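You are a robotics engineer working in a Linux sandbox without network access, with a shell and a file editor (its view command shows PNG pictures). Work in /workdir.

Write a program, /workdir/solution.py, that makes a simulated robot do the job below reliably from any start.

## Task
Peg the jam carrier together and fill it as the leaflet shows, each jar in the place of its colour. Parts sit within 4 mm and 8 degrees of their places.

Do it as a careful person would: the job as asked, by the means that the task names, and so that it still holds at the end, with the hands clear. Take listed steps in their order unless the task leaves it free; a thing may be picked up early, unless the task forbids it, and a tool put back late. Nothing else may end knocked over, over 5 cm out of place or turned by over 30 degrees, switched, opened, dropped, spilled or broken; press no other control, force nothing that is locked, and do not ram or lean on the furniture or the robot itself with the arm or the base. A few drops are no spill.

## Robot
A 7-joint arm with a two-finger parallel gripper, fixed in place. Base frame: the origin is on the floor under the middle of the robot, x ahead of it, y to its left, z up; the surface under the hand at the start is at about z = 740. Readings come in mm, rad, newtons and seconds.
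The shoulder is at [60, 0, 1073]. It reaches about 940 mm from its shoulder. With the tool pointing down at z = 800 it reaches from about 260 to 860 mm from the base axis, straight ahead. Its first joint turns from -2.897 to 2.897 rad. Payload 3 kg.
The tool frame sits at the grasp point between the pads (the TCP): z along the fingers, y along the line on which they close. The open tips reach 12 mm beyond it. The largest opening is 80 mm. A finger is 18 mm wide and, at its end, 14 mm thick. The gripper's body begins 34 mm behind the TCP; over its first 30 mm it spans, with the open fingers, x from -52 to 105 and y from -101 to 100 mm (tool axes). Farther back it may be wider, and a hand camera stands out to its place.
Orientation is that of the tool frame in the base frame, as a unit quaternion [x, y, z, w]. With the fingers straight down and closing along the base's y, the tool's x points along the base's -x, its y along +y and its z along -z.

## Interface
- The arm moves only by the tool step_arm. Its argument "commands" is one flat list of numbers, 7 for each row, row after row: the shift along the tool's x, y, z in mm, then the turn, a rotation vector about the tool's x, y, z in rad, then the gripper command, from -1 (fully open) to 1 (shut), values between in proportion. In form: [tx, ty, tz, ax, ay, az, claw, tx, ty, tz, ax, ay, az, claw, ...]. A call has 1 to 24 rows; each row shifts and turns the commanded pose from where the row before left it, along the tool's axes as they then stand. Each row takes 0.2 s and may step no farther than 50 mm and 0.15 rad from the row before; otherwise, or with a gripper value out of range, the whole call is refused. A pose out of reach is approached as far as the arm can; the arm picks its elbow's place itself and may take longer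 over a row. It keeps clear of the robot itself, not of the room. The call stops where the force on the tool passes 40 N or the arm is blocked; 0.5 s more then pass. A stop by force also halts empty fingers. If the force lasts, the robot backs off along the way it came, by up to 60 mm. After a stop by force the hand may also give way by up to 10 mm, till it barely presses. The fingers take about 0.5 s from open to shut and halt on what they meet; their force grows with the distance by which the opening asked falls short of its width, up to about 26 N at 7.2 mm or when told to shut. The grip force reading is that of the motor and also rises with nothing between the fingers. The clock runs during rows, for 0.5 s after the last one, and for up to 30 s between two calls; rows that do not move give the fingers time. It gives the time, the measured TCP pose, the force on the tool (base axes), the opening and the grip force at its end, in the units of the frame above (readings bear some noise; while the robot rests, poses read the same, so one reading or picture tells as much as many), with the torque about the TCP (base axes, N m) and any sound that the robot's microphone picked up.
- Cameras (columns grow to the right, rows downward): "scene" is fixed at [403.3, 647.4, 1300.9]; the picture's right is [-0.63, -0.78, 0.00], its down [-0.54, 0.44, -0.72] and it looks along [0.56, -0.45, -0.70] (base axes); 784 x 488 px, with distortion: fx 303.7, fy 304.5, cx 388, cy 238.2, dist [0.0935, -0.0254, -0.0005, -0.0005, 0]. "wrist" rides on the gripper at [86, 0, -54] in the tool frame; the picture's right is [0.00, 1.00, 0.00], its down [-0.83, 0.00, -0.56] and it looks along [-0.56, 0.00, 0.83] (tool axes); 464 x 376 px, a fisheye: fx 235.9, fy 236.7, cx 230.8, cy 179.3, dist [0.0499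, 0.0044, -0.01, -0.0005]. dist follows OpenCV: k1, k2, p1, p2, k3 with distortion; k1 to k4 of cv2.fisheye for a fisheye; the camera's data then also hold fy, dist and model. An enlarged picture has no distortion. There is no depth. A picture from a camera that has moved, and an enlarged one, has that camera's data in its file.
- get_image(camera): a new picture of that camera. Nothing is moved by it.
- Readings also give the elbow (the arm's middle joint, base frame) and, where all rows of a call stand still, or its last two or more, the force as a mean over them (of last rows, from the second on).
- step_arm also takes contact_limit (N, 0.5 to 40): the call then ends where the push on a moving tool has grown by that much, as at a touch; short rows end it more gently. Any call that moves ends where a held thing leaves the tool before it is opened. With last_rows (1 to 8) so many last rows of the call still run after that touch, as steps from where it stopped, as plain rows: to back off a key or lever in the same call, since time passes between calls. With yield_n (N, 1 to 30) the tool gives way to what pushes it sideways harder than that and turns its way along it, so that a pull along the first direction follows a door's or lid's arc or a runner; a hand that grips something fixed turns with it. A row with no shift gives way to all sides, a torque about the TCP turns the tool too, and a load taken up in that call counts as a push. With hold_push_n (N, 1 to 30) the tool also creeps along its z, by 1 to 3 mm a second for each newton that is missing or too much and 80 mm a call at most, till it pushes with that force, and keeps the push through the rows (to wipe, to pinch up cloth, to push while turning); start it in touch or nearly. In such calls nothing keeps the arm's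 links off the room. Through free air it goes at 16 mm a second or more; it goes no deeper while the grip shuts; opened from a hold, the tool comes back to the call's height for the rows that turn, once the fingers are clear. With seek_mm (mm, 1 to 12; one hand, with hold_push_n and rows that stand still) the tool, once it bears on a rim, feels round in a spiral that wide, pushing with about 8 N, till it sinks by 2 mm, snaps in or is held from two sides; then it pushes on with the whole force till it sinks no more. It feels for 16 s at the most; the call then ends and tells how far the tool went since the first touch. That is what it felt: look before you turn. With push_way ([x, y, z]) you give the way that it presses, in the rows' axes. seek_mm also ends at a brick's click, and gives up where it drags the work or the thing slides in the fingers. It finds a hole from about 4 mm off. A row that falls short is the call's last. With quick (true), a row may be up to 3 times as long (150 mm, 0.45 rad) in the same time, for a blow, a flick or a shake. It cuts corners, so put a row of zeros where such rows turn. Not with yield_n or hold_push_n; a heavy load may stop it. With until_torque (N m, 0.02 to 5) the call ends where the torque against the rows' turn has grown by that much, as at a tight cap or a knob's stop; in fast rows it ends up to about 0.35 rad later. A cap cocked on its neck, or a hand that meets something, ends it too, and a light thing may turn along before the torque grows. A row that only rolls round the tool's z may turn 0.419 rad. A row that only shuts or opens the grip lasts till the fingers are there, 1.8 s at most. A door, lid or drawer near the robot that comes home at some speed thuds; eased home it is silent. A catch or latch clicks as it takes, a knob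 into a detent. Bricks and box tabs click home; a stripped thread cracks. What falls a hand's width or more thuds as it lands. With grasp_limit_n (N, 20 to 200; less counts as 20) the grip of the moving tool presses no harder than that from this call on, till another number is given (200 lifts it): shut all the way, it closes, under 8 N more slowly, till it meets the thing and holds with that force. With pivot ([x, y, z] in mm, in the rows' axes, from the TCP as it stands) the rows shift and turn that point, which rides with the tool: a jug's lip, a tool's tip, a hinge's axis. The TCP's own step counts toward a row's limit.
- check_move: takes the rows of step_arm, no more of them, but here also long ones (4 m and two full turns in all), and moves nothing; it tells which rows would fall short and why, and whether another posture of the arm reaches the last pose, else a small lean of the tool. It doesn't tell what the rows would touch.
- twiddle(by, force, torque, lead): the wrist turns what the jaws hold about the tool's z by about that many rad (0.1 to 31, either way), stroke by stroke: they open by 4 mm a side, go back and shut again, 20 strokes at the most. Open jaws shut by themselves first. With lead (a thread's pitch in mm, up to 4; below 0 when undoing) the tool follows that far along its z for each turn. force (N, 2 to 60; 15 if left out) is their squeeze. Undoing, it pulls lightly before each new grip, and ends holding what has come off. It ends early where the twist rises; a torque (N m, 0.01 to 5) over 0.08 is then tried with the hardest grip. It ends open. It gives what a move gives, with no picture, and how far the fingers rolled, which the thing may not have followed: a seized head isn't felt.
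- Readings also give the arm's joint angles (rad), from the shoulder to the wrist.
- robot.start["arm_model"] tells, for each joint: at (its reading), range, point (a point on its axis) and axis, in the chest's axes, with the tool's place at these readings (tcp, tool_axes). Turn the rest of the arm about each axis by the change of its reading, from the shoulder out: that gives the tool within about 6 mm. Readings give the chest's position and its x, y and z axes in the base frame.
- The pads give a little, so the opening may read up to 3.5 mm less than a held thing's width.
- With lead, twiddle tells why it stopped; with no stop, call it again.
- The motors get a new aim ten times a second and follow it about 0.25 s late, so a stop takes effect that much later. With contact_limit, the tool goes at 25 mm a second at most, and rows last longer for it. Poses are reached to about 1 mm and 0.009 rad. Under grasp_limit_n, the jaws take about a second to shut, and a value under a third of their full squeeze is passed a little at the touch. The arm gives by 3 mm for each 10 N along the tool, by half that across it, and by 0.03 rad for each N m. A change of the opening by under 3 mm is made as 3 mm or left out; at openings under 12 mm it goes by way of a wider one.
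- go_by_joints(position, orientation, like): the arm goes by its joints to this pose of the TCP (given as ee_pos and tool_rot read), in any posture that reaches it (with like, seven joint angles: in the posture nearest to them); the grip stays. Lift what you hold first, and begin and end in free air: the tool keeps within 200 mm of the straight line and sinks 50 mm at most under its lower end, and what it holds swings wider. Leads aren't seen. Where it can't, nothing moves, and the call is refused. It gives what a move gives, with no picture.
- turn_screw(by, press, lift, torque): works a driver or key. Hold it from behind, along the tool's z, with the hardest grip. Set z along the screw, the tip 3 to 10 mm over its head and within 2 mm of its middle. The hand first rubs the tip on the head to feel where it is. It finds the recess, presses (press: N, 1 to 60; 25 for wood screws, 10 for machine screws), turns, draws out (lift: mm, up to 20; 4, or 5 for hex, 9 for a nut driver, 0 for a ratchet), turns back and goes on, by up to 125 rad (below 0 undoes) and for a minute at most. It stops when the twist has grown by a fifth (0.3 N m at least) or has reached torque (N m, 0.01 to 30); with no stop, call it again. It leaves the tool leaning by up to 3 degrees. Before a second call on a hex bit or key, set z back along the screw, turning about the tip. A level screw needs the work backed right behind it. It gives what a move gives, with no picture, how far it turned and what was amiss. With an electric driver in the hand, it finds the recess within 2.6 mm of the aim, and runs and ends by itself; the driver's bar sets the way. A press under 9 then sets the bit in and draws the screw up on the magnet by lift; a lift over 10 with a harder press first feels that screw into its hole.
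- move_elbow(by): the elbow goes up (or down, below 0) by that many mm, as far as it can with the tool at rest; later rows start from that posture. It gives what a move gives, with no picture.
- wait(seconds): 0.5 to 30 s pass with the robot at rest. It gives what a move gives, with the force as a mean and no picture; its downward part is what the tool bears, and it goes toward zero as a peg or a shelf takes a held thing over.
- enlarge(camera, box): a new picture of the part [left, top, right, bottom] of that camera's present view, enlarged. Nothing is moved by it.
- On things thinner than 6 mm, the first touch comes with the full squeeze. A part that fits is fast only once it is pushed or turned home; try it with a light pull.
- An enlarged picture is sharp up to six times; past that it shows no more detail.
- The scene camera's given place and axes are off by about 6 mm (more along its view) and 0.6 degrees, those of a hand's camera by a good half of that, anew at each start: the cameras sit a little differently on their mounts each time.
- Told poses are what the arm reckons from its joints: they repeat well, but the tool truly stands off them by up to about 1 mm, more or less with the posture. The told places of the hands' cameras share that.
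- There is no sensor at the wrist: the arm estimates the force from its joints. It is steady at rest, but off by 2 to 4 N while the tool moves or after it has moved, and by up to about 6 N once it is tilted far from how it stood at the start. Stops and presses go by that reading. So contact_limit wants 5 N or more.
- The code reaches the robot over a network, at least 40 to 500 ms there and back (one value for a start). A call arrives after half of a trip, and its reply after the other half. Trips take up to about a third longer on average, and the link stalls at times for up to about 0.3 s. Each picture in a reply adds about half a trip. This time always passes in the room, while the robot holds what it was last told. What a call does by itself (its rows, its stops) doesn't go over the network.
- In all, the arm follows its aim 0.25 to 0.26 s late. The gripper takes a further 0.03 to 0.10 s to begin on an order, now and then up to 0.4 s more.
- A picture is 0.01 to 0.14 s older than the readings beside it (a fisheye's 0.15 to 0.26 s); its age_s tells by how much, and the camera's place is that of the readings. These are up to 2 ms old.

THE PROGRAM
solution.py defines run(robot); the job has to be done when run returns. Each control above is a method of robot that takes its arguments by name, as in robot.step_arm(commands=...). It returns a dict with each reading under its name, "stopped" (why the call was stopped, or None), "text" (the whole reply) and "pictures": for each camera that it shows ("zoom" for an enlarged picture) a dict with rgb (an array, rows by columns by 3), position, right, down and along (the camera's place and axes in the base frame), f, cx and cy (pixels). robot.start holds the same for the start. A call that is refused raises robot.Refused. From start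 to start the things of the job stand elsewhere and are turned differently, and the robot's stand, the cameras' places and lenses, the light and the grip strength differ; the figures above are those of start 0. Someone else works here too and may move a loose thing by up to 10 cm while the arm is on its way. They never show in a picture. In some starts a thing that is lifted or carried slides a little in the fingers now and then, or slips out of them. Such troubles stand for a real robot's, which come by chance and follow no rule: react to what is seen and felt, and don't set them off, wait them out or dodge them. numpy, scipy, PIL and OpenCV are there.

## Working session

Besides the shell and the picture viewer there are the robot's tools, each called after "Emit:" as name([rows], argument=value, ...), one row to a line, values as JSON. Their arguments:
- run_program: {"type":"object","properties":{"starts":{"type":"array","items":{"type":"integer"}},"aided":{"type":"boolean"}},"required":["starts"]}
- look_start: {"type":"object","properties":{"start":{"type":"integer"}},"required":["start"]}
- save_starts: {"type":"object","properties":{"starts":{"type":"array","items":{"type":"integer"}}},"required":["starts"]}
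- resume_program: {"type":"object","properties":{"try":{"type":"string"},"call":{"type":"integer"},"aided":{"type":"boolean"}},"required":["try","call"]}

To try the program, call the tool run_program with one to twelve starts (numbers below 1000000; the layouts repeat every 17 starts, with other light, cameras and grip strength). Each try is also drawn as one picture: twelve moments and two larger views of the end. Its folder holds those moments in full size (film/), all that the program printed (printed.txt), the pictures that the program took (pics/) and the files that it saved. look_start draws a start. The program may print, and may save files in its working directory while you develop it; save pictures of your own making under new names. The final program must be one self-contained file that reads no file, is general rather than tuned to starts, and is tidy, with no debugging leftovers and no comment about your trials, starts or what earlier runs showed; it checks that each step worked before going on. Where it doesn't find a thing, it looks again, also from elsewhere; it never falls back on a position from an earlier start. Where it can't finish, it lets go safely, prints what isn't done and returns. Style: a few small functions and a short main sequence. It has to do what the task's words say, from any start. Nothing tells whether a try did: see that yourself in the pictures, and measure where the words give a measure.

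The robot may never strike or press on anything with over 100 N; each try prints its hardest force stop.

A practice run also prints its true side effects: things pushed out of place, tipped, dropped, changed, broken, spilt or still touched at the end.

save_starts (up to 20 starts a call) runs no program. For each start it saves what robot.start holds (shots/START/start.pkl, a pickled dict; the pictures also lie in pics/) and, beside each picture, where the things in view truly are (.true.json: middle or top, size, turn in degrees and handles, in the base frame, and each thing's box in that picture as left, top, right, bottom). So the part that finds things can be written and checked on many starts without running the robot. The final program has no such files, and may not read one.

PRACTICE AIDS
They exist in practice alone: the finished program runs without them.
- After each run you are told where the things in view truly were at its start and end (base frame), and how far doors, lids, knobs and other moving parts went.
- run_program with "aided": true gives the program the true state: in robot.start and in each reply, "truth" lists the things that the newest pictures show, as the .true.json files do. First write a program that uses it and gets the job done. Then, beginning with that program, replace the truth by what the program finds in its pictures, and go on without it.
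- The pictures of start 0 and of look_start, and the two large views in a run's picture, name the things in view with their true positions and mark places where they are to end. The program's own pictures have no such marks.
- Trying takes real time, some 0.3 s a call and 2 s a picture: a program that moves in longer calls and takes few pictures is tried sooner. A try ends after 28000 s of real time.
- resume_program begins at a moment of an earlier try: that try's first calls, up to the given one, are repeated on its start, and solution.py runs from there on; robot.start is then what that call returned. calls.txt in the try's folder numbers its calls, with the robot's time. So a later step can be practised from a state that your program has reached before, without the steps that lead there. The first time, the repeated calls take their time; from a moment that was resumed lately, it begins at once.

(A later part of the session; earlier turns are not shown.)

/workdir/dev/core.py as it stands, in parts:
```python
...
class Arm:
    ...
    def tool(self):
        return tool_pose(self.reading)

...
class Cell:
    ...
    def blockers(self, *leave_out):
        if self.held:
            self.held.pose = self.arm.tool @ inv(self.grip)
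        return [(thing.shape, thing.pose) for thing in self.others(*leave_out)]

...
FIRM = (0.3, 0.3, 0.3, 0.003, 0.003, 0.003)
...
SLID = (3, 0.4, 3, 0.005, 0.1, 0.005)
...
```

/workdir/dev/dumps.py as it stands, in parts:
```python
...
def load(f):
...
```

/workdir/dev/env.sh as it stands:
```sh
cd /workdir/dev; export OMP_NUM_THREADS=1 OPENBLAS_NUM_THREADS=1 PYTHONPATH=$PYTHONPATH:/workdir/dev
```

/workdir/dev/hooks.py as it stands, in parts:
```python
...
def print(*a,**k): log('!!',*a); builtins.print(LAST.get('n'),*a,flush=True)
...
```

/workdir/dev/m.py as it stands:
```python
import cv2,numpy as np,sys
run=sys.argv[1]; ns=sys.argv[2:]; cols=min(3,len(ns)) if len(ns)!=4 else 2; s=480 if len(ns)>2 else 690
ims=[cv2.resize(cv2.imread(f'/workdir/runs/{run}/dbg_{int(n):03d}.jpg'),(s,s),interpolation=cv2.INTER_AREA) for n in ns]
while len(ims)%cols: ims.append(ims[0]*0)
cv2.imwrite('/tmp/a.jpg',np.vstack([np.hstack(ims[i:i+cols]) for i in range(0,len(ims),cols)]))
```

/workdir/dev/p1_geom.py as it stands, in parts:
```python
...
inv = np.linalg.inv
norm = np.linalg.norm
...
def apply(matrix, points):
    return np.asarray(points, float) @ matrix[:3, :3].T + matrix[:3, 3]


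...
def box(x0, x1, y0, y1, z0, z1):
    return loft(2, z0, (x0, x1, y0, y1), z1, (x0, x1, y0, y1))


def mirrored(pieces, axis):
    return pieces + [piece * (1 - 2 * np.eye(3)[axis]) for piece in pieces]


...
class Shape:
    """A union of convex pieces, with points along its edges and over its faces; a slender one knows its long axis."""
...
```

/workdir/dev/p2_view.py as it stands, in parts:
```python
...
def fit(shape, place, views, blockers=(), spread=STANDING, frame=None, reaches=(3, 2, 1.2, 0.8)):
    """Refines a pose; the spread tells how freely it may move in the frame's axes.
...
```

```bash
cd /workdir/dev; . ./env.sh; cat > t40.py <<'E'
from dumps import *
from t38 import shares
D=[]
for run in ['028_start17','028_start18','028_start19','028_start21','028_start23','028_start24','028_start25','028_start26']:
    for f in sorted(glob.glob(f'/workdir/runs/{run}/v*.pkl')):
        d=pickle.load(open(f,'rb'))
        if d['held'] is not None and d['things'][d['held']][0]=='short divider': D.append(load(f))
np.set_printoptions(precision=2)
for h in (3.5,3.9,4.3,4.7):
  for L in (70.4,):
    sh=Shape(mirrored([box(-3, 3, h, L, 18, 36)], 1) + [box(-3, 3, -L, L, 0, 18)], 2.0); R=[]
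    for d in D:
        bl=d.blockers(d.held); p0=d.view.tool@inv(d.pinch); p,s=fit(sh,p0,[d.view],bl,SLID,d.view.tool); f=fit(sh,p0,[d.view],bl,FIRM,d.view.tool)[1]
        m=apply(p,sh.middle); t=min(d.truth,key=lambda t:norm(t['centre']-m)); R.append((f,s,*((t['centre']-m)@d.view.tool[:3,:3]),*((t['centre']-apply(p0,sh.middle))@d.view.tool[:3,:3])))
    print(h,L,np.median(R,0),np.std(R,0))
ims=[cv2.resize(d.view.rgb[130:330,170:290,::-1],None,fx=3,fy=3,interpolation=cv2.INTER_CUBIC) for d in D[::12]]
cv2.imwrite('/tmp/a.jpg',np.hstack(ims[:5]))
E
python3 t40.py; python3 m.py 028_start17 59 60 69; cp /tmp/a.jpg /tmp/b.jpg
```

```text
3.5 70.4 [ 0.82  0.95 -0.6  -0.12  1.04 -0.24  0.02  0.19] [0.1  0.08 0.73 0.68 0.72 0.74 0.47 0.45]
3.9 70.4 [ 0.81  0.84 -0.52 -0.12  1.37 -0.24  0.02  0.19] [0.09 0.08 0.73 0.68 0.65 0.74 0.47 0.45]
4.3 70.4 [ 0.84  0.93 -0.5  -0.12  1.54 -0.24  0.02  0.19] [0.13 0.08 0.74 0.68 0.6  0.74 0.47 0.45]
4.7 70.4 [ 0.79  0.92 -0.59 -0.11  1.31 -0.24  0.02  0.19] [0.13 0.09 0.82 0.68 0.62 0.74 0.47 0.45]
```

View /tmp/b.jpg

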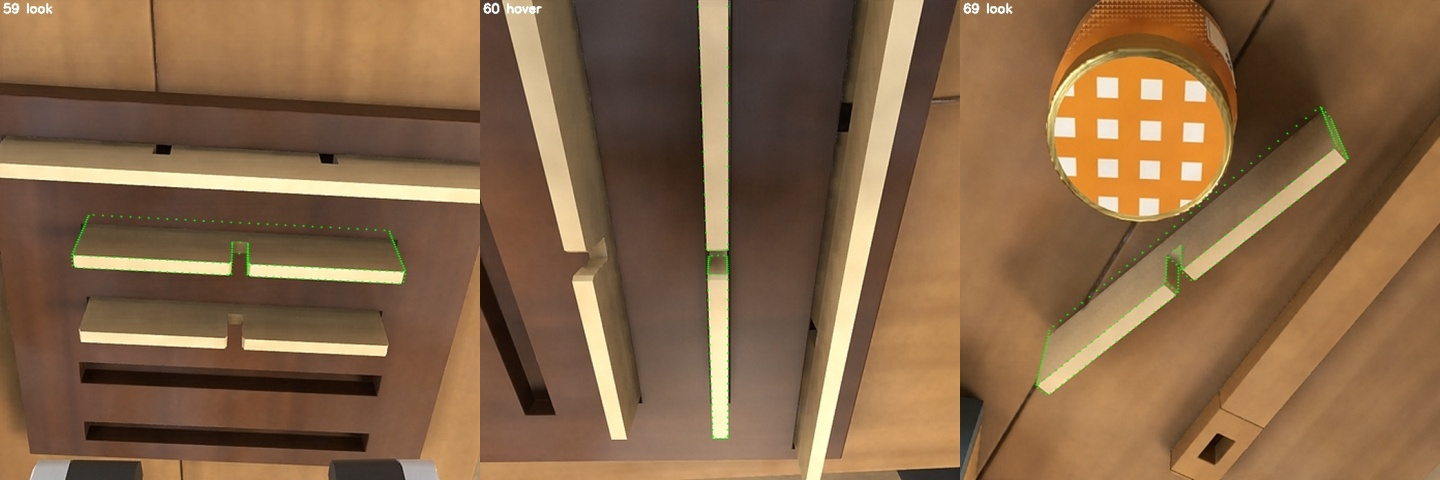

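```bash
cd /workdir/dev; ls; wc -l p*.py hooks.py
```

```text
base.py
build.sh
clean.py
core.py
data.py
dbg.py
dg.sh
drop.py
dumps.py
e1.py
e2.py
e3.py
e4.py
e5.py
ed.py
env.sh
f1.pkl
f1.py
f2.py
hooks.py
m.py
old
p1_geom.py
p2_view.py
p3_arm.py
p4_cell.py
p5_find.py
p6_plan.py
p7_look.py
p8_main.py
pv.py
shapefit.py
surv0.pkl
surv1.pkl
surv10.pkl
surv11.pkl
surv12.pkl
surv13.pkl
surv14.pkl
surv15.pkl
surv16.pkl
surv2.pkl
surv3.pkl
surv4.pkl
surv5.pkl
surv6.pkl
surv7.pkl
surv8.pkl
surv9.pkl
t1.py
t10.py
t11.py
t12.py
t13.py
t14.py
t15.py
t16.py
t17.py
t18.py
t19.py
t2.py
t20.py
t21.py
t22.py
t23.py
t24.py
t25.py
t26.py
t27.py
t28.py
t29.py
t3.py
t30.py
t31.py
t32.py
t33.py
t34.py
t35.py
t36.py
t37.py
t38.py
t39.py
t4.py
t40.py
t5.py
t6.py
t7.py
t8.py
t9.py
util.py
x.py
x_drag.py
04:00 launching run 024 (aided, base flow)
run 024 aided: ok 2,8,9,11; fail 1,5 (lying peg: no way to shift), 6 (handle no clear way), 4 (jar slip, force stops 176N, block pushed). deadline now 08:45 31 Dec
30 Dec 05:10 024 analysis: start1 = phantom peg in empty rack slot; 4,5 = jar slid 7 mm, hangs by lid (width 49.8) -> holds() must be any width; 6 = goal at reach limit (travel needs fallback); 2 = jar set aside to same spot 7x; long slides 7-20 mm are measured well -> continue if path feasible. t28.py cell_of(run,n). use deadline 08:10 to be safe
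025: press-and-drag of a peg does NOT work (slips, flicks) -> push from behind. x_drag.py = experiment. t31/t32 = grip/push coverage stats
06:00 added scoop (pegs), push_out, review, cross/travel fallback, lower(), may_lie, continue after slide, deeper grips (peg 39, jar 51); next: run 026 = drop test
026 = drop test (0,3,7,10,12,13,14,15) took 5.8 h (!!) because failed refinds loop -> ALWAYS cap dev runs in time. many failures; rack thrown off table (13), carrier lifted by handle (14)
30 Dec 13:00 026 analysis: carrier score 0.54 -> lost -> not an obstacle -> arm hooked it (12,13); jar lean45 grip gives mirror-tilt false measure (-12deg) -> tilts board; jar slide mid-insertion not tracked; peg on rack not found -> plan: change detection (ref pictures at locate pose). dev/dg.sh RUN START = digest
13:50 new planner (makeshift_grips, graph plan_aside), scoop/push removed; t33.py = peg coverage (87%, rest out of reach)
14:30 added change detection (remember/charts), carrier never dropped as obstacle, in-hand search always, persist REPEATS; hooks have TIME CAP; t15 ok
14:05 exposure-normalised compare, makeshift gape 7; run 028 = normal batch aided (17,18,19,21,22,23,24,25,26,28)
  366 p1_geom.py
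  217 p2_view.py
  164 p3_arm.py
  129 p4_cell.py
   80 p5_find.py
  151 p6_plan.py
  345 p7_look.py
  317 p8_main.py
   13 pv.py
  144 hooks.py
 1926 total
```

```bash
cd /workdir/dev; cat p1_geom.py p2_view.py
```

```text
"""Pegs the jam carrier together and fills it, in the order of the leaflet.

Parts are found and measured by fitting their edges in pictures of the wrist camera.
Lengths are in mm, angles in rad; a pose is a 4 x 4 matrix in the base frame.
"""
from collections import namedtuple
from contextlib import suppress
from itertools import islice, product
from types import SimpleNamespace

import cv2
import numpy as np
from scipy.ndimage import gaussian_filter1d
from scipy.spatial import ConvexHull, KDTree
from scipy.spatial.transform import Rotation

TABLE = 740.0
X, Y, Z = np.eye(3)
rad = np.radians
inv = np.linalg.inv
norm = np.linalg.norm


# ---------------------------------------------------------------- poses

def pose(place=(0, 0, 0), axes=np.eye(3)):
    matrix = np.eye(4)
    matrix[:3, :3], matrix[:3, 3] = axes, place
    return matrix


def shift(x=0.0, y=0.0, z=0.0):
    return pose((x, y, z))


def turn(vector):
    return pose(axes=Rotation.from_rotvec(vector).as_matrix())


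DOWN = pose(axes=np.diag([-1.0, 1.0, -1.0]))
QUARTER = turn(Z * np.pi / 2)


def on_table(x, y, yaw=0.0):
    return shift(x, y, TABLE) @ turn(Z * yaw)


def spins(count):
    return [turn(Z * 2 * np.pi * k / count) for k in range(count)]


def apply(matrix, points):
    return np.asarray(points, float) @ matrix[:3, :3].T + matrix[:3, 3]


def unit(vectors):
    return vectors / (norm(vectors, axis=-1, keepdims=True) + 1e-12)


def rotvec(matrix):
    return Rotation.from_matrix(matrix[:3, :3]).as_rotvec()


def wrap(angle):
    return (angle + np.pi) % (2 * np.pi) - np.pi


def bearing(vector):
    return np.arctan2(vector[1], vector[0])


def heading(angle):
    return np.array([np.cos(angle), np.sin(angle), 0.0])


def blend(a, b, share):
    """The pose that lies that share of the way from a to b."""
    axes = (a @ turn(rotvec(inv(a) @ b) * share))[:3, :3]
    return pose(a[:3, 3] + (b - a)[:3, 3] * share, axes)


# ---------------------------------------------------------------- shapes

def loft(axis, start, first, end, second):
    """A convex piece between two rectangles (low, high, low, high) that lie across an axis."""
    return np.array([np.insert([rect[i], rect[j]], axis, level)
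                     for level, rect in ((start, np.float64(first)), (end, np.float64(second)))
                     for i, j in ((0, 2), (1, 2), (1, 3), (0, 3))])


def box(x0, x1, y0, y1, z0, z1):
    return loft(2, z0, (x0, x1, y0, y1), z1, (x0, x1, y0, y1))


def mirrored(pieces, axis):
    return pieces + [piece * (1 - 2 * np.eye(3)[axis]) for piece in pieces]


def tongue(start, y, half, z):
    """A chamfered tenon with a peg hole, as on the trough and at the ends of the handle."""
    low, high, top = y - half, y + half, z + 12
    return [box(start, 114.5, low, high, z, top), box(130.5, 142.5, low, high, z, top),
            box(114.5, 130.5, low, y - 4.5, z, top), box(114.5, 130.5, y + 4.5, high, z, top),
            loft(0, 142.5, (low, high, z, top), 146, (low + 2, high - 2, z + 1.8, top - 1.8))]


class Shape:
    """A union of convex pieces, with points along its edges and over its faces; a slender one knows its long axis."""
    EDGES = ((0, 1), (1, 2), (2, 3), (3, 0), (4, 5), (5, 6), (6, 7), (7, 4),
             (0, 4), (1, 5), (2, 6), (3, 7))
    FACES = np.array([(0, 1, 2, 3), (4, 5, 6, 7), (0, 1, 5, 4), (1, 2, 6, 5), (2, 3, 7, 6), (3, 0, 4, 7)])

    def __init__(self, pieces, step=3.0, mesh=5.0, samples=None):
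        self.pieces = np.array(pieces)
        self.corners = self.pieces.reshape(-1, 3)
        self.bounds = np.array([self.corners.min(0), self.corners.max(0)])
        self.middle, size = self.bounds.mean(0), np.ptp(self.bounds, axis=0)
        self.lengthwise = 1.0 * (size > 3.8 * np.median(size))
        self.radius = norm(self.corners - self.middle, axis=1).max()
        faces = self.pieces[:, self.FACES]
        normals = unit(np.cross(faces[:, :, 2] - faces[:, :, 0], faces[:, :, 3] - faces[:, :, 1]))
        outward = faces.mean(2) - self.pieces.mean(1)[:, None]
        self.normals = normals * np.sign((normals * outward).sum(-1))[..., None]
        self.offsets = (self.normals * faces.mean(2)).sum(-1)
        self.points, self.tangents, self.skin = samples or (*self.edge_points(step), self.face_points(mesh))

    def edge_points(self, step):
        points, tangents = [], []
        for piece, (i, j) in product(self.pieces, self.EDGES):
            length = norm(piece[j] - piece[i])
            count = int(min(length, 20 + length / 3) / step + 0.4)
            points += [piece[i] + (piece[j] - piece[i]) * (k + 0.5) / count for k in range(count)]
            tangents += [unit(piece[j] - piece[i])] * count
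        points, tangents = np.array(points), np.array(tangents)
        across = unit(np.cross(tangents, (0.31, 0.57, 0.76)))
        angles = (np.arange(24)[:, None, None] + 0.37) * np.pi / 12
        ring = points + 0.2 * (across * np.cos(angles) + np.cross(tangents, across) * np.sin(angles))
        solid = (self.depth(ring) < 0).sum(0)
        real = (solid != 12) & (solid < 23)
        return points[real], tangents[real]

    def face_points(self, mesh):
        points = []
        for a, b, c, d in self.pieces[:, self.FACES].reshape(-1, 4, 3):
            u = np.linspace(0, 1, int(norm(b - a) / mesh) + 2)[:, None, None]
            v = np.linspace(0, 1, int(norm(d - a) / mesh) + 2)[None, :, None]
            points += list(((a + (b - a) * u) * (1 - v) + (d + (c - d) * u) * v).reshape(-1, 3))
        points = np.array(points)[self.depth(np.array(points)) > -1]
        return points[np.unique(np.round(points / (0.6 * mesh)), axis=0, return_index=True)[1]]

    def edges(self, eye):
        """The points that may show as edges from an eye, and their directions."""
        return self.points, self.tangents

    def heights(self, points):
        flat = points @ self.normals.reshape(-1, 3).T
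        return flat.reshape(points.shape[:-1] + self.offsets.shape) - self.offsets

    def depth(self, points):
        """How far, at least, points lie outside the shape; below zero inside."""
        return self.heights(points).max(-1).min(-1)

    def hides(self, points, eye):
        """Whether the shape lies between each point and the eye."""
        near = self.heights(points) + 0.05
        slope = self.heights(eye) + 0.05 - near
        cut = -near / np.where(abs(slope) < 1e-9, 1e-9, slope)
        enter = np.where(slope <= -1e-9, cut, 0).max(-1)
        leave = np.where(slope > -1e-9, cut, 1).min(-1)
        return (np.maximum(enter, 0) < np.minimum(leave, 1)).any(-1)


def joined(members):
    """One shape made of several (shape, pose) pairs."""
    pieces, *samples = map(np.concatenate, zip(*[
        (apply(place, shape.pieces), apply(place, shape.points), shape.tangents @ place[:3, :3].T,
         apply(place, shape.skin)) for shape, place in members]))
    return Shape(pieces, samples=samples)


def trough_shape():
    quarter = tongue(102, 45, 13, 12) + [box(38.6, 102, 67, 71, 24, 60)]
    side = mirrored(quarter, 0) + [box(-102, 102, 71, 77, 0, 60), box(-31.4, 31.4, 67, 71, 24, 60)]
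    return Shape(mirrored(side, 1) + [box(-102, 102, -71, 71, 12, 24)])


def board_shape():
    strips = [(-77, 77, 0, 11.4), (-31.4, 31.4, 11.4, 24.6), (58.6, 77, 11.4, 24.6), (-77, -58.6, 11.4, 24.6),
              (-77, 77, 24.6, 60), (-21, 21, 100, 131.4), (11.6, 21, 131.4, 144.6),
              (-21, -11.6, 131.4, 144.6), (-21, 21, 144.6, 162)]
    return Shape([box(-6, 6, *strip) for strip in strips] + [loft(2, 60, (-6, 6, -40, 40), 100, (-6, 6, -21, 21))])


class Jar(Shape):
    """Eight-sided to keep clear of; round to look at, with a lid's two rims, a soft foot and straight sides."""
    RIM = np.array([heading(angle) for angle in np.arange(96) * np.pi / 48])
    SIDE = [(27.2, z) for z in np.arange(7, 45, 2.0)] + [(25.1, z) for z in np.arange(55, 65, 2.0)]

    def __init__(self):
        super().__init__([apply(turn(Z * (k + 0.5) * np.pi / 4), box(-r, r, -0.414 * r, 0.414 * r, low, high))
                          for r, low, high in ((25, 0, 52), (22.9, 52, 65.8)) for k in range(4)])
        self.points, self.tangents = self.edges(1e4 * (X + Z))

    def edges(self, eye):
        rim, around, ring = self.RIM, np.cross(Z, self.RIM), self.RIM * 23.3 + 4.4 * Z
        outward = unit(np.cross(around, ring - eye))
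        foot = ring + 4 * outward * np.sign((outward * (rim - Z)).sum(1))[:, None]
        sides = [heading(bearing(eye) + way * np.arccos(r / max(r, norm(eye[:2])))) * r + z * Z
                 for r, z in self.SIDE for way in (1, -1)]
        return (np.vstack([rim * 25 + 66 * Z, rim * 25.1 + 53.5 * Z, foot, sides]),
                np.vstack([around, around, around, [Z] * len(sides)]))


TROUGH = trough_shape()
BOARD = board_shape()
JAR = Jar()
HANDLE = Shape(mirrored(tongue(0, 0, 11, 0), 0), 2.0)
SHORT = Shape(mirrored([box(-3, 3, 3.5, 70.4, 18, 36)], 1) + [box(-3, 3, -70.4, 70.4, 0, 18)], 2.0)
LONG = Shape(mirrored([box(-3, 3, 38.5, 101, 0, 18)], 1)
             + [box(-3, 3, -31.5, 31.5, 0, 18), box(-3, 3, -101, 101, 18, 36)], 2.0)
PEG = Shape([box(-7, 7, -7, 7, 22.4, 52.1), box(-7.2, 7.2, -3.9, 3.9, 6, 22.4),
             loft(2, 0, (-4.8, 4.8, -2.1, 2.1), 6, (-7.2, 7.2, -3.9, 3.9))], 1.5, 4.0)
TABLETOP = Shape([box(-651, 651, -358, 358, -30, 0)], 5.0, 200.0)
RACK = Shape([box(-104, 104, -110, 110, 0, 16)], 3.0, 10.0)
BLOCK = Shape([box(-62, 62, -44, 44, 0, 26)], 3.0, 8.0)
LEAFLET = Shape([loft(2, 0, (-210, 210, 0, 192), 266, (-210, 210, 152, 155))], 4.0, 14.0)
PALM = Shape([box(-21, 21, -101, 101, -105, -34)], 20.0, 20.0)
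HAND = Shape([*PALM.pieces, box(-32, 32, -32, 32, -110, -84),
              box(-52, -20, -18, 18, -85, -43), box(73, 112, -16, 16, -86, -46),
              loft(0, 30, (-7, 7, -106, -90), 85, (-7, 7, -84, -68)),
              box(-46, 46, -46, 90, -135, -105), box(-56, 56, -56, 56, -290, -135)], 20.0, 20.0)
FINGER = Shape([box(-9, 9, 0, 14, -10, 11), loft(2, -10, (-10, 10, 3, 16), -22, (-10.5, 10.5, 12, 27)),
                box(-10.5, 10.5, 12, 27, -34, -22)], 3.0, 20.0)


def hand_parts(tool, opening):
    """The shapes and poses of the gripper's body and fingers."""
    return [(HAND, tool)] + [(FINGER, tool @ turn(Z * side) @ shift(y=opening / 2)) for side in (0, np.pi)]


# ---------------------------------------------------------------- parts and the leaflet's steps

def pinch(x, z, lean=0, flip=0):
    """A grip that closes along y, the hand leaning toward +x; unflipped, its camera is toward -x."""
    return shift(x, 0, z) @ turn(Y * rad(lean)) @ DOWN @ turn(Z * np.pi * flip)


def edge_pinch(half, z, lean, flip=0):
    """A leaning pinch whose fingers end just short of the far face of a part so thick."""
    return pinch(9 * np.cos(rad(lean)) + 11 * np.sin(rad(lean)) - half + 1.3, z, lean, flip)


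def low_pinch(x, floor, lean, flip=0):
    """A leaning pinch whose fingers end just above a level."""
    return pinch(x, floor + 9 * np.sin(rad(lean)) + 11 * np.cos(rad(lean)) + 1.5, lean, flip)


def tipped(shape, axis):
    """How a shape lies on the table after a quarter turn about one of its level axes."""
    over = turn(axis * np.pi / 2)
    return shift(*-apply(over, shape.middle)[:2], -apply(over, shape.corners)[:, 2].min()) @ over


def righting_grips(half):
    """Grips by which a divider that lies flat is stood on its end, and from there on its foot."""
    flat = pose((0, 0, 18), np.column_stack([Y, Z, X]))
    return ([Grip(flat @ low_pinch(half - 20, -3, lean, flip), 36, 4) for lean, flip in product((0, 25, 35), FLIPS)]
            + [Grip(QUARTER @ pinch(half - 16, 25, 45), 6, 4)])


def around(size, first=X, second=Y):
    return [shift(*size * way) for way in (first, -first, second, -second)]


class Grip(namedtuple("Grip", "pose width cost gape", defaults=[13.0])):
    """The tool's pose in a part's frame, the part's width there, a drawback, and how much wider the fingers open."""

    @property
    def opening(self):
        return self.width + self.gape


FLIPS = (0, 1)


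class Kind:
    """What a sort of thing looks like and how it is handled.

    Turns leave it looking the same; rests are its ways to lie on the table, the handiest first;
    the route is the poses, relative to its seat, through which it goes in;
    probes are the small offsets with which it feels for an opening that it has missed;
    play is how far, along each axis, it can lie off its seat.
    """

    def __init__(self, name, shape, turns=2, tips=(), grips=(), route=(), probes=(), play=(0.5, 0.5, 8)):
        self.name, self.shape, self.grips = name, shape, grips
        self.route, self.probes, self.play = [*route, pose()], probes, np.array(play)
        self.turns, self.rests = spins(turns), [pose()] + [tipped(shape, axis) for axis in tips]


TROUGHS = Kind(
    "trough", TROUGH, turns=1,
    grips=[Grip(shift(y=y) @ pinch(0, 40, 0, flip), 10, 0) for y, flip in product((-72, 72), FLIPS)])
BOARDS = Kind(
    "end board", BOARD, tips=[Y],
    grips=[Grip(pinch(0, 151), 42, 0), Grip(edge_pinch(6, 148, 45, 1), 42, 4), Grip(edge_pinch(6, 148, 68), 42, 5),
           Grip(edge_pinch(6, 112, 90), 42, 6)],
    route=[shift(48, 0, 176), shift(48, 0, 0.4), shift(30, 0, 0.4)], play=(8, 0.5, 0.5),
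    probes=[shift(z=-1), shift(y=2), shift(y=-2), shift(z=1.5)])
PEGS = Kind(
    "peg", PEG, tips=[X, Y],
    grips=[Grip(spin @ edge_pinch(7.3, 39 + 4 * (lean == 41), lean, flip), 14.6, lean / 40 + 0.4 * (1 - flip))
           for spin in spins(4)[:2] for lean, flip in [*product((0, 20, 30, 41, 90), FLIPS), (55, 0), (68, 0)]]
    + [Grip(spin @ pinch(0, 39, lean), 20, 3) for spin, lean in product(spins(8)[1:4:2], (20, 35, 50))],
    route=[shift(20, 0, 90), shift(20, 0, 26), shift(0.5, 0, 25), shift(z=13)], probes=around(2.2))
SHORTS = Kind(
    "short divider", SHORT, tips=[X, Y],
    grips=[Grip(QUARTER @ pinch(53, 29, 0, flip), 6, flip / 2) for flip in FLIPS] + righting_grips(70.4),
    route=[shift(z=150), shift(z=39), shift(z=24)], probes=around(1))
LONGS = Kind(
    "long divider", LONG, tips=[X, Y], grips=[Grip(QUARTER @ pinch(22, 29), 6, 0)] + righting_grips(101),
    route=[shift(z=150) @ turn(Z * 0.5), shift(z=41) @ turn(Z * 0.4), shift(z=39), shift(z=20), shift(z=8)],
    probes=around(1))
JARS = Kind(
    "jar", JAR, turns=24, tips=[Y],
    grips=[Grip(pinch(0, 54 if lean else 51, lean), 54, abs(lean) / 15) for lean in (0, 15, -15, 30, -30, 45, -45, 60)]
    + [Grip(shift(8) @ pinch(0, 30, 90, flip), 54, 5) for flip in FLIPS],
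    route=[shift(z=100), shift(z=40)], probes=around(3.5), play=(8, 8, 0.5))
HANDLES = Kind(
    "handle", HANDLE, tips=[X],
    grips=[Grip(low_pinch(130, 0, 7, 1), 22, 0)]
    + [Grip(low_pinch(x, 0.6, lean, flip), 22, lean / 30) for x in (70, 0)
       for lean, flip in ((0, 0), (0, 1), (15, 0), (30, 0), (45, 0))]
    + [Grip(shift(z=6) @ turn(X * -np.pi / 2) @ low_pinch(x, -7, lean), 12, 3) for x, lean in product((0, 70), (0, 25))],
    route=[shift(272, 0, 45), shift(265), shift(248), shift(140), shift(49), shift(19)], play=(8, 0.5, 0.5),
    probes=[shift(70, 0, 6) @ turn(axis / 60) @ shift(-70, 0, -6) for axis in (Y, -Y, Z, -Z, 2 * Y, -2 * Y)])
RACKS, BLOCKS, LEAFLETS = Kind("rack", RACK), Kind("peg block", BLOCK), Kind("leaflet", LEAFLET)
LOOSE = (PEGS, JARS, HANDLES)
RACKED = [(kind, shift(x, 0, 5)) for kind, x in
          ((BOARDS, -83.5), (BOARDS, -41.5), (SHORTS, 2), (SHORTS, 42), (LONGS, 82))]
FULL_RACK = joined([(RACK, pose())] + [(kind.shape, slot) for kind, slot in RACKED])

# Each step is a kind of part, its colour, and the ways in which it may sit in the trough's frame.
ENDS = spins(2)
STEPS = ([(BOARDS, "", [end @ shift(108)]) for end in ENDS]
         + [(PEGS, "", [end @ shift(122.5, y, 2.6)]) for end in ENDS for y in (-45, 45)]
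         + [(SHORTS, "", [shift(x, 0, 24) @ end for end in ENDS]) for x in (-35, 35)]
         + [(LONGS, "", [shift(z=24) @ QUARTER @ end for end in ENDS])]
         + [(JARS, colour, [shift(x, y, 24) @ spin for spin in JARS.turns])
            for colour, x in (("red", -70), ("purple", 70), ("orange", 0)) for y in (35, -35)]
         + [(HANDLES, "", [end @ shift(z=132) for end in ENDS])]
         + [(PEGS, "", [end @ shift(122.5, 0, 122.3)]) for end in ENDS])
FINISHED = joined([(TROUGH, pose())] + [(kind.shape, seats[0]) for kind, _, seats in STEPS])
FOOTING = Shape([box(-164, 164, -79, 79, 0, 60)], 50.0, 50.0)
ELBOW_ROOM = Shape([*FOOTING.pieces, box(-220, 220, -64, 64, 30, 90), box(-265, 265, -64, 64, 46, 90),
                    box(-180, 180, -148, 148, 64, 200)], 50.0, 10.0)


class Thing:
    def __init__(self, kind, place, shape=None):
        self.kind, self.pose, self.shape = kind, place, shape or kind.shape
        self.colour, self.lost = "", False

    @property
    def middle(self):
        return apply(self.pose, self.shape.middle)


# ---------------------------------------------------------------- pictures

class View:
    """An enlarged picture, with the tool's pose at the time."""

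    def __init__(self, picture, tool, opening, mount=SimpleNamespace(pose=pose())):
        self.rgb, self.changes = picture["rgb"], None
        self.tones = np.sqrt(self.rgb.astype(np.float32) * 255)
        self.f, self.centre = picture["f"], np.array([picture["cx"], picture["cy"]])
        self.size = np.array(self.rgb.shape[1::-1])
        self.told, self.mount = told_pose(picture), mount
        self.tool, self.hand = tool, [(PALM, tool)] + hand_parts(tool, opening)[1:]

    @property
    def camera(self):
        return self.told @ self.mount.pose

    def project(self, points):
        local = apply(inv(self.camera), points)
        return self.centre + self.f * local[..., :2] / np.maximum(local[..., 2:], 1)

    def rays(self, pixels):
        flat = (np.asarray(pixels, float) - self.centre) / self.f
        return unit(np.insert(flat, 2, 1, axis=-1) @ self.camera[:3, :3].T)

    def at_height(self, pixels, height):
        rays, eye = self.rays(pixels), self.camera[:3, 3]
        return eye + rays * (TABLE + height - eye[2]) / np.minimum(rays[..., 2:], -0.05)

    def pixel_mm(self, point):
        return apply(inv(self.camera), point)[2] / self.f

    def shows(self, points, blockers=(), border=4):
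        """Which of the points lie in the picture with nothing known in front of them."""
        pixels, eye = self.project(points), self.camera[:3, 3]
        free = ((pixels > border) & (pixels < self.size - 1 - border)).all(-1)
        for shape, place in list(blockers) + self.hand:
            to_middle, ways = apply(place, shape.middle) - eye, unit(points - eye)
            near = free & (norm(np.cross(ways, to_middle), axis=1) < shape.radius)
            if near.any():
                free[near] = ~shape.hides(apply(inv(place), points[near]), apply(inv(place), eye))
        return free

    def outline(self, shape, place, blockers=(), most=5000):
        """The visible edge points of a shape, their pixels and the normals there."""
        points, tangents = shape.edges(apply(inv(place), self.camera[:3, 3]))
        thin = slice(None, None, len(points) // (2 * most) + 1)
        points, tangents = apply(place, points[thin]), tangents[thin] @ place[:3, :3].T
        seen = self.shows(points, [(shape, place), *blockers]) & (points[:, 2] > TABLE - 3)
        points, pixels = points[seen], self.project(points[seen])
        along = self.project(points + 0.1 * tangents[seen]) - pixels
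        return points, pixels, unit(along)[:, ::-1] * (1, -1)

    def sample(self, image, pixels):
        grid = np.float32(pixels).reshape(len(pixels), -1, 2)
        values = cv2.remap(image, grid, None, cv2.INTER_LINEAR, borderMode=cv2.BORDER_REPLICATE)
        return values.reshape(pixels.shape[:-1] + image.shape[2:])

    def without(self, things):
        """Which pixels show neither the hand nor any of the things."""
        free = np.ones(self.size[::-1], np.uint8)
        for shape, place in self.hand + [(thing.shape, thing.pose) for thing in things]:
            for piece in self.project(apply(place, shape.pieces)):
                cv2.fillConvexPoly(free, cv2.convexHull(np.int32(np.round(piece))), 0)
        return cv2.erode(free, np.ones((5, 5)), borderValue=0)

    def compare(self, earlier):
        """Notes how much each pixel differs (0 to 1) from an earlier picture from the same place, exposure aside."""
        new, old = (cv2.GaussianBlur(view.tones, (0, 0), 1.0) for view in (self, earlier))
        exposure = np.polyfit(np.float64(old.ravel()), np.float64(new.ravel()), 1)
        old, near = np.float32(np.polyval(exposure, old)), np.ones((3, 3))
        excess = np.maximum(new - cv2.dilate(old, near), cv2.erode(old, near) - new).max(2)
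        self.changes = np.clip((excess - 2) / 6, 0, 1)

    def nearest_edges(self, pixels, normals, reach):
        """For each pixel: the offset along its normal to the likeliest edge, and that edge's strength."""
        steps = np.arange(-reach - 2, reach + 2.01, 0.5)
        along = (normals[:, ::-1] * (1, -1))[:, None, None] * np.array([-2, -1, 0, 1, 2])[:, None]
        grid = pixels[:, None, None] + steps[:, None, None] * normals[:, None, None] + along
        profile = self.sample(self.tones, grid).mean(2)
        slope = 2 * norm(gaussian_filter1d(profile, 1.4, axis=1, order=1), axis=-1)
        inner = slope[:, 1:-1]
        peaks = (inner >= slope[:, :-2]) & (inner > slope[:, 2:]) & (abs(steps[1:-1]) <= reach)
        merit = peaks * np.minimum(inner, 20) * np.exp(-0.85 * (steps[1:-1] / reach) ** 2)
        best, rows = merit.argmax(1) + 1, np.arange(len(pixels))
        before, peak, after = (slope[rows, best + k] for k in (-1, 0, 1))
        fine = np.clip(0.25 * (before - after) / np.minimum(before - 2 * peak + after, -1e-6), -0.5, 0.5)
        return steps[best] + fine, peak * (merit.max(1) > 0)


def edge_maps(tones, spread):
    """For eight directions, how edge-like each pixel is across that direction (0 to 1), spread by some pixels."""
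    smooth = cv2.GaussianBlur(tones, (0, 0), 0.9)
    gx, gy = cv2.Sobel(smooth, -1, 1, 0) / 8, cv2.Sobel(smooth, -1, 0, 1) / 8
    xx, xy, yy = (np.einsum("ijk,ijk->ij", a, b) for a, b in ((gx, gx), (gx, gy), (gy, gy)))
    slopes = [np.sqrt(abs(c * c * xx + 2 * c * s * xy + s * s * yy))
              for c, s, _ in np.float32([heading(k * np.pi / 8) for k in range(8)])]
    levels = [np.maximum(0, slopes[k] - 1.5 * slopes[k - 4]) ** 2 for k in range(8)]
    return np.array([cv2.dilate(cv2.GaussianBlur(level / (level + 12), (0, 0), 0.7), np.ones((2 * spread + 1,) * 2))
                     for level in levels])


def sector(normals):
    return np.round(bearing(normals.T) * 8 / np.pi).astype(int) % 8


def told_pose(picture):
    axes = np.column_stack([picture["right"], picture["down"], picture["along"]])
    return pose(picture["position"], Rotation.from_matrix(axes).as_matrix())


def edge_planes(view, shape, place, blockers, reach, offset=0.0):
    """Pairs visible edge points with planes through the camera and the picture's edges."""
    points, pixels, normals = view.outline(shape, place, blockers)
    if len(points) < 4:
        return np.zeros((0, 3)), np.zeros((0, 3)), np.zeros(0), np.zeros(0)
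    scale = view.pixel_mm(points.mean(0))
    steps, strength = view.nearest_edges(pixels + offset, normals, max(1.5, reach / scale))
    found = pixels + offset + normals * steps[:, None]
    planes = unit(np.cross(view.rays(found), view.rays(found + normals[:, ::-1] * (1, -1))))
    misses = ((points - view.camera[:3, 3]) * planes).sum(1)
    return points, planes, misses, np.clip((strength - 2) / 6, 0, 1)


def levers(points, planes, frame):
    """How the misses change as the points shift along, and turn about, the axes of a frame."""
    axes = frame[:3, :3]
    return np.hstack([planes @ axes, np.cross(points - frame[:3, 3], planes) @ axes])


def robust_step(jacobian, misses, weights, scale, spread, so_far):
    """A least-squares step that ignores outliers and keeps the total within a prior spread."""
    prior, step = (1.0 / np.asarray(spread, float)) ** 2, np.zeros(len(spread))
    for widen in (4, 2, 1, 1, 1):
        trust = weights / (1 + ((misses + jacobian @ step) / (scale * widen)) ** 2)
        weighted = jacobian.T * trust
        step = -np.linalg.solve(weighted @ jacobian + np.diag(prior), weighted @ misses + prior * so_far)
    return step


def nudge(step):
    return shift(*step[:3]) @ turn(step[3:6])


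STANDING = (20, 20, 1e-3, 1e-5, 1e-5, 0.3)


def fit(shape, place, views, blockers=(), spread=STANDING, frame=None, reaches=(3, 2, 1.2, 0.8)):
    """Refines a pose; the spread tells how freely it may move in the frame's axes.

    Returns the pose and the share of its visible edges that the pictures bear out;
    on a slender shape, the edges that fix it lengthwise count as much as all the others.
    """
    frame = pose(place[:3, 3]) if frame is None else frame
    start, total = place, np.zeros(6)
    for reach in reaches:
        points, planes, misses, weights = map(np.concatenate, zip(
            *[edge_planes(view, shape, place, blockers, reach) for view in views]))
        if len(points) < 12:
            return start, 0.0
        jacobian = levers(points, planes, frame)
        step = robust_step(jacobian, misses, weights, reach / 4, spread, total)
        total += step
        place = frame @ nudge(total) @ inv(frame) @ start
    borne = weights * (abs(misses + jacobian @ step) < max(0.8, 0.8 * views[0].pixel_mm(place[:3, 3])))
    share, across = borne.sum() / max(len(points), 40), (planes @ place[:3, :3] @ shape.lengthwise) ** 2
    return place, min(share, (share + (borne @ across + 2 * share) / (across.sum() + 2)) / 2)


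def slides(radius, step, first=X, second=Y):
    """Shifts on a grid within a disc."""
    line = np.arange(-(radius // step), radius // step + 1) * step
    return np.array([a * first + b * second for a in line for b in line if np.hypot(a, b) <= radius])


def search(shape, guesses, views, moves, step, blockers=(), most=200):
    """Tries each guessed pose with each shift; returns each guess at its best shift, best first."""
    scores, counts = np.zeros((len(guesses), len(moves))), np.full(len(guesses), 10)
    for view in views:
        maps = None
        for k, guess in enumerate(guesses):
            points, _, normals = view.outline(shape, guess, blockers, most)
            if len(points) < 8:
                continue
            if maps is None:
                maps = edge_maps(view.tones, int(np.clip(step / view.pixel_mm(points.mean(0)) / 2 + 0.3, 0, 8)))
            pixels = np.clip(view.project(points + moves[:, None]) + 0.5, 0, view.size - 1).astype(int)
            scores[k] += maps[sector(normals), pixels[..., 1], pixels[..., 0]].sum(1)
            counts[k] += len(points)
    return [shift(*moves[scores[k].argmax()]) @ guesses[k] for k in np.argsort(-scores.max(1) / counts)]


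def yawed(place, angles):
    """The pose turned on the spot about the vertical, by each of the angles."""
    spot = pose(place[:3, 3])
    return [spot @ turn(Z * angle) @ inv(spot) @ place for angle in angles]


def calibrate(mount, shape, place, views):
    """Finds how the wrist camera truly sits, from pictures of one standing shape; returns that shape's pose."""
    spread, total, start = (4, 4, 4, 0.008, 0.008, 0.008) + STANDING, np.zeros(12), place
    frame, error = pose(start[:3, 3]), mount.pose
    for slide, reach in ((16, 2), (6, 2), (0, 2), (0, 1.5), (0, 1), (0, 0.8)):
        rows = []
        for view in views:
            offset = 0.0
            if slide:
                rough = search(shape, [place], [view], slides(slide, 1.0), 1.0)[0]
                offset = view.project(apply(rough, shape.middle)) - view.project(apply(place, shape.middle))
            points, planes, misses, weights = edge_planes(view, shape, place, (), reach, offset)
            jacobian = np.hstack([-levers(points, planes, view.camera), levers(points, planes, frame)])
            rows.append((jacobian, misses, weights / 4))
        total += robust_step(*map(np.concatenate, zip(*rows)), reach / (1.5 if slide else 4), spread, total)
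        mount.pose, place = error @ nudge(total[:6]), frame @ nudge(total[6:]) @ inv(frame) @ start
    return place
```

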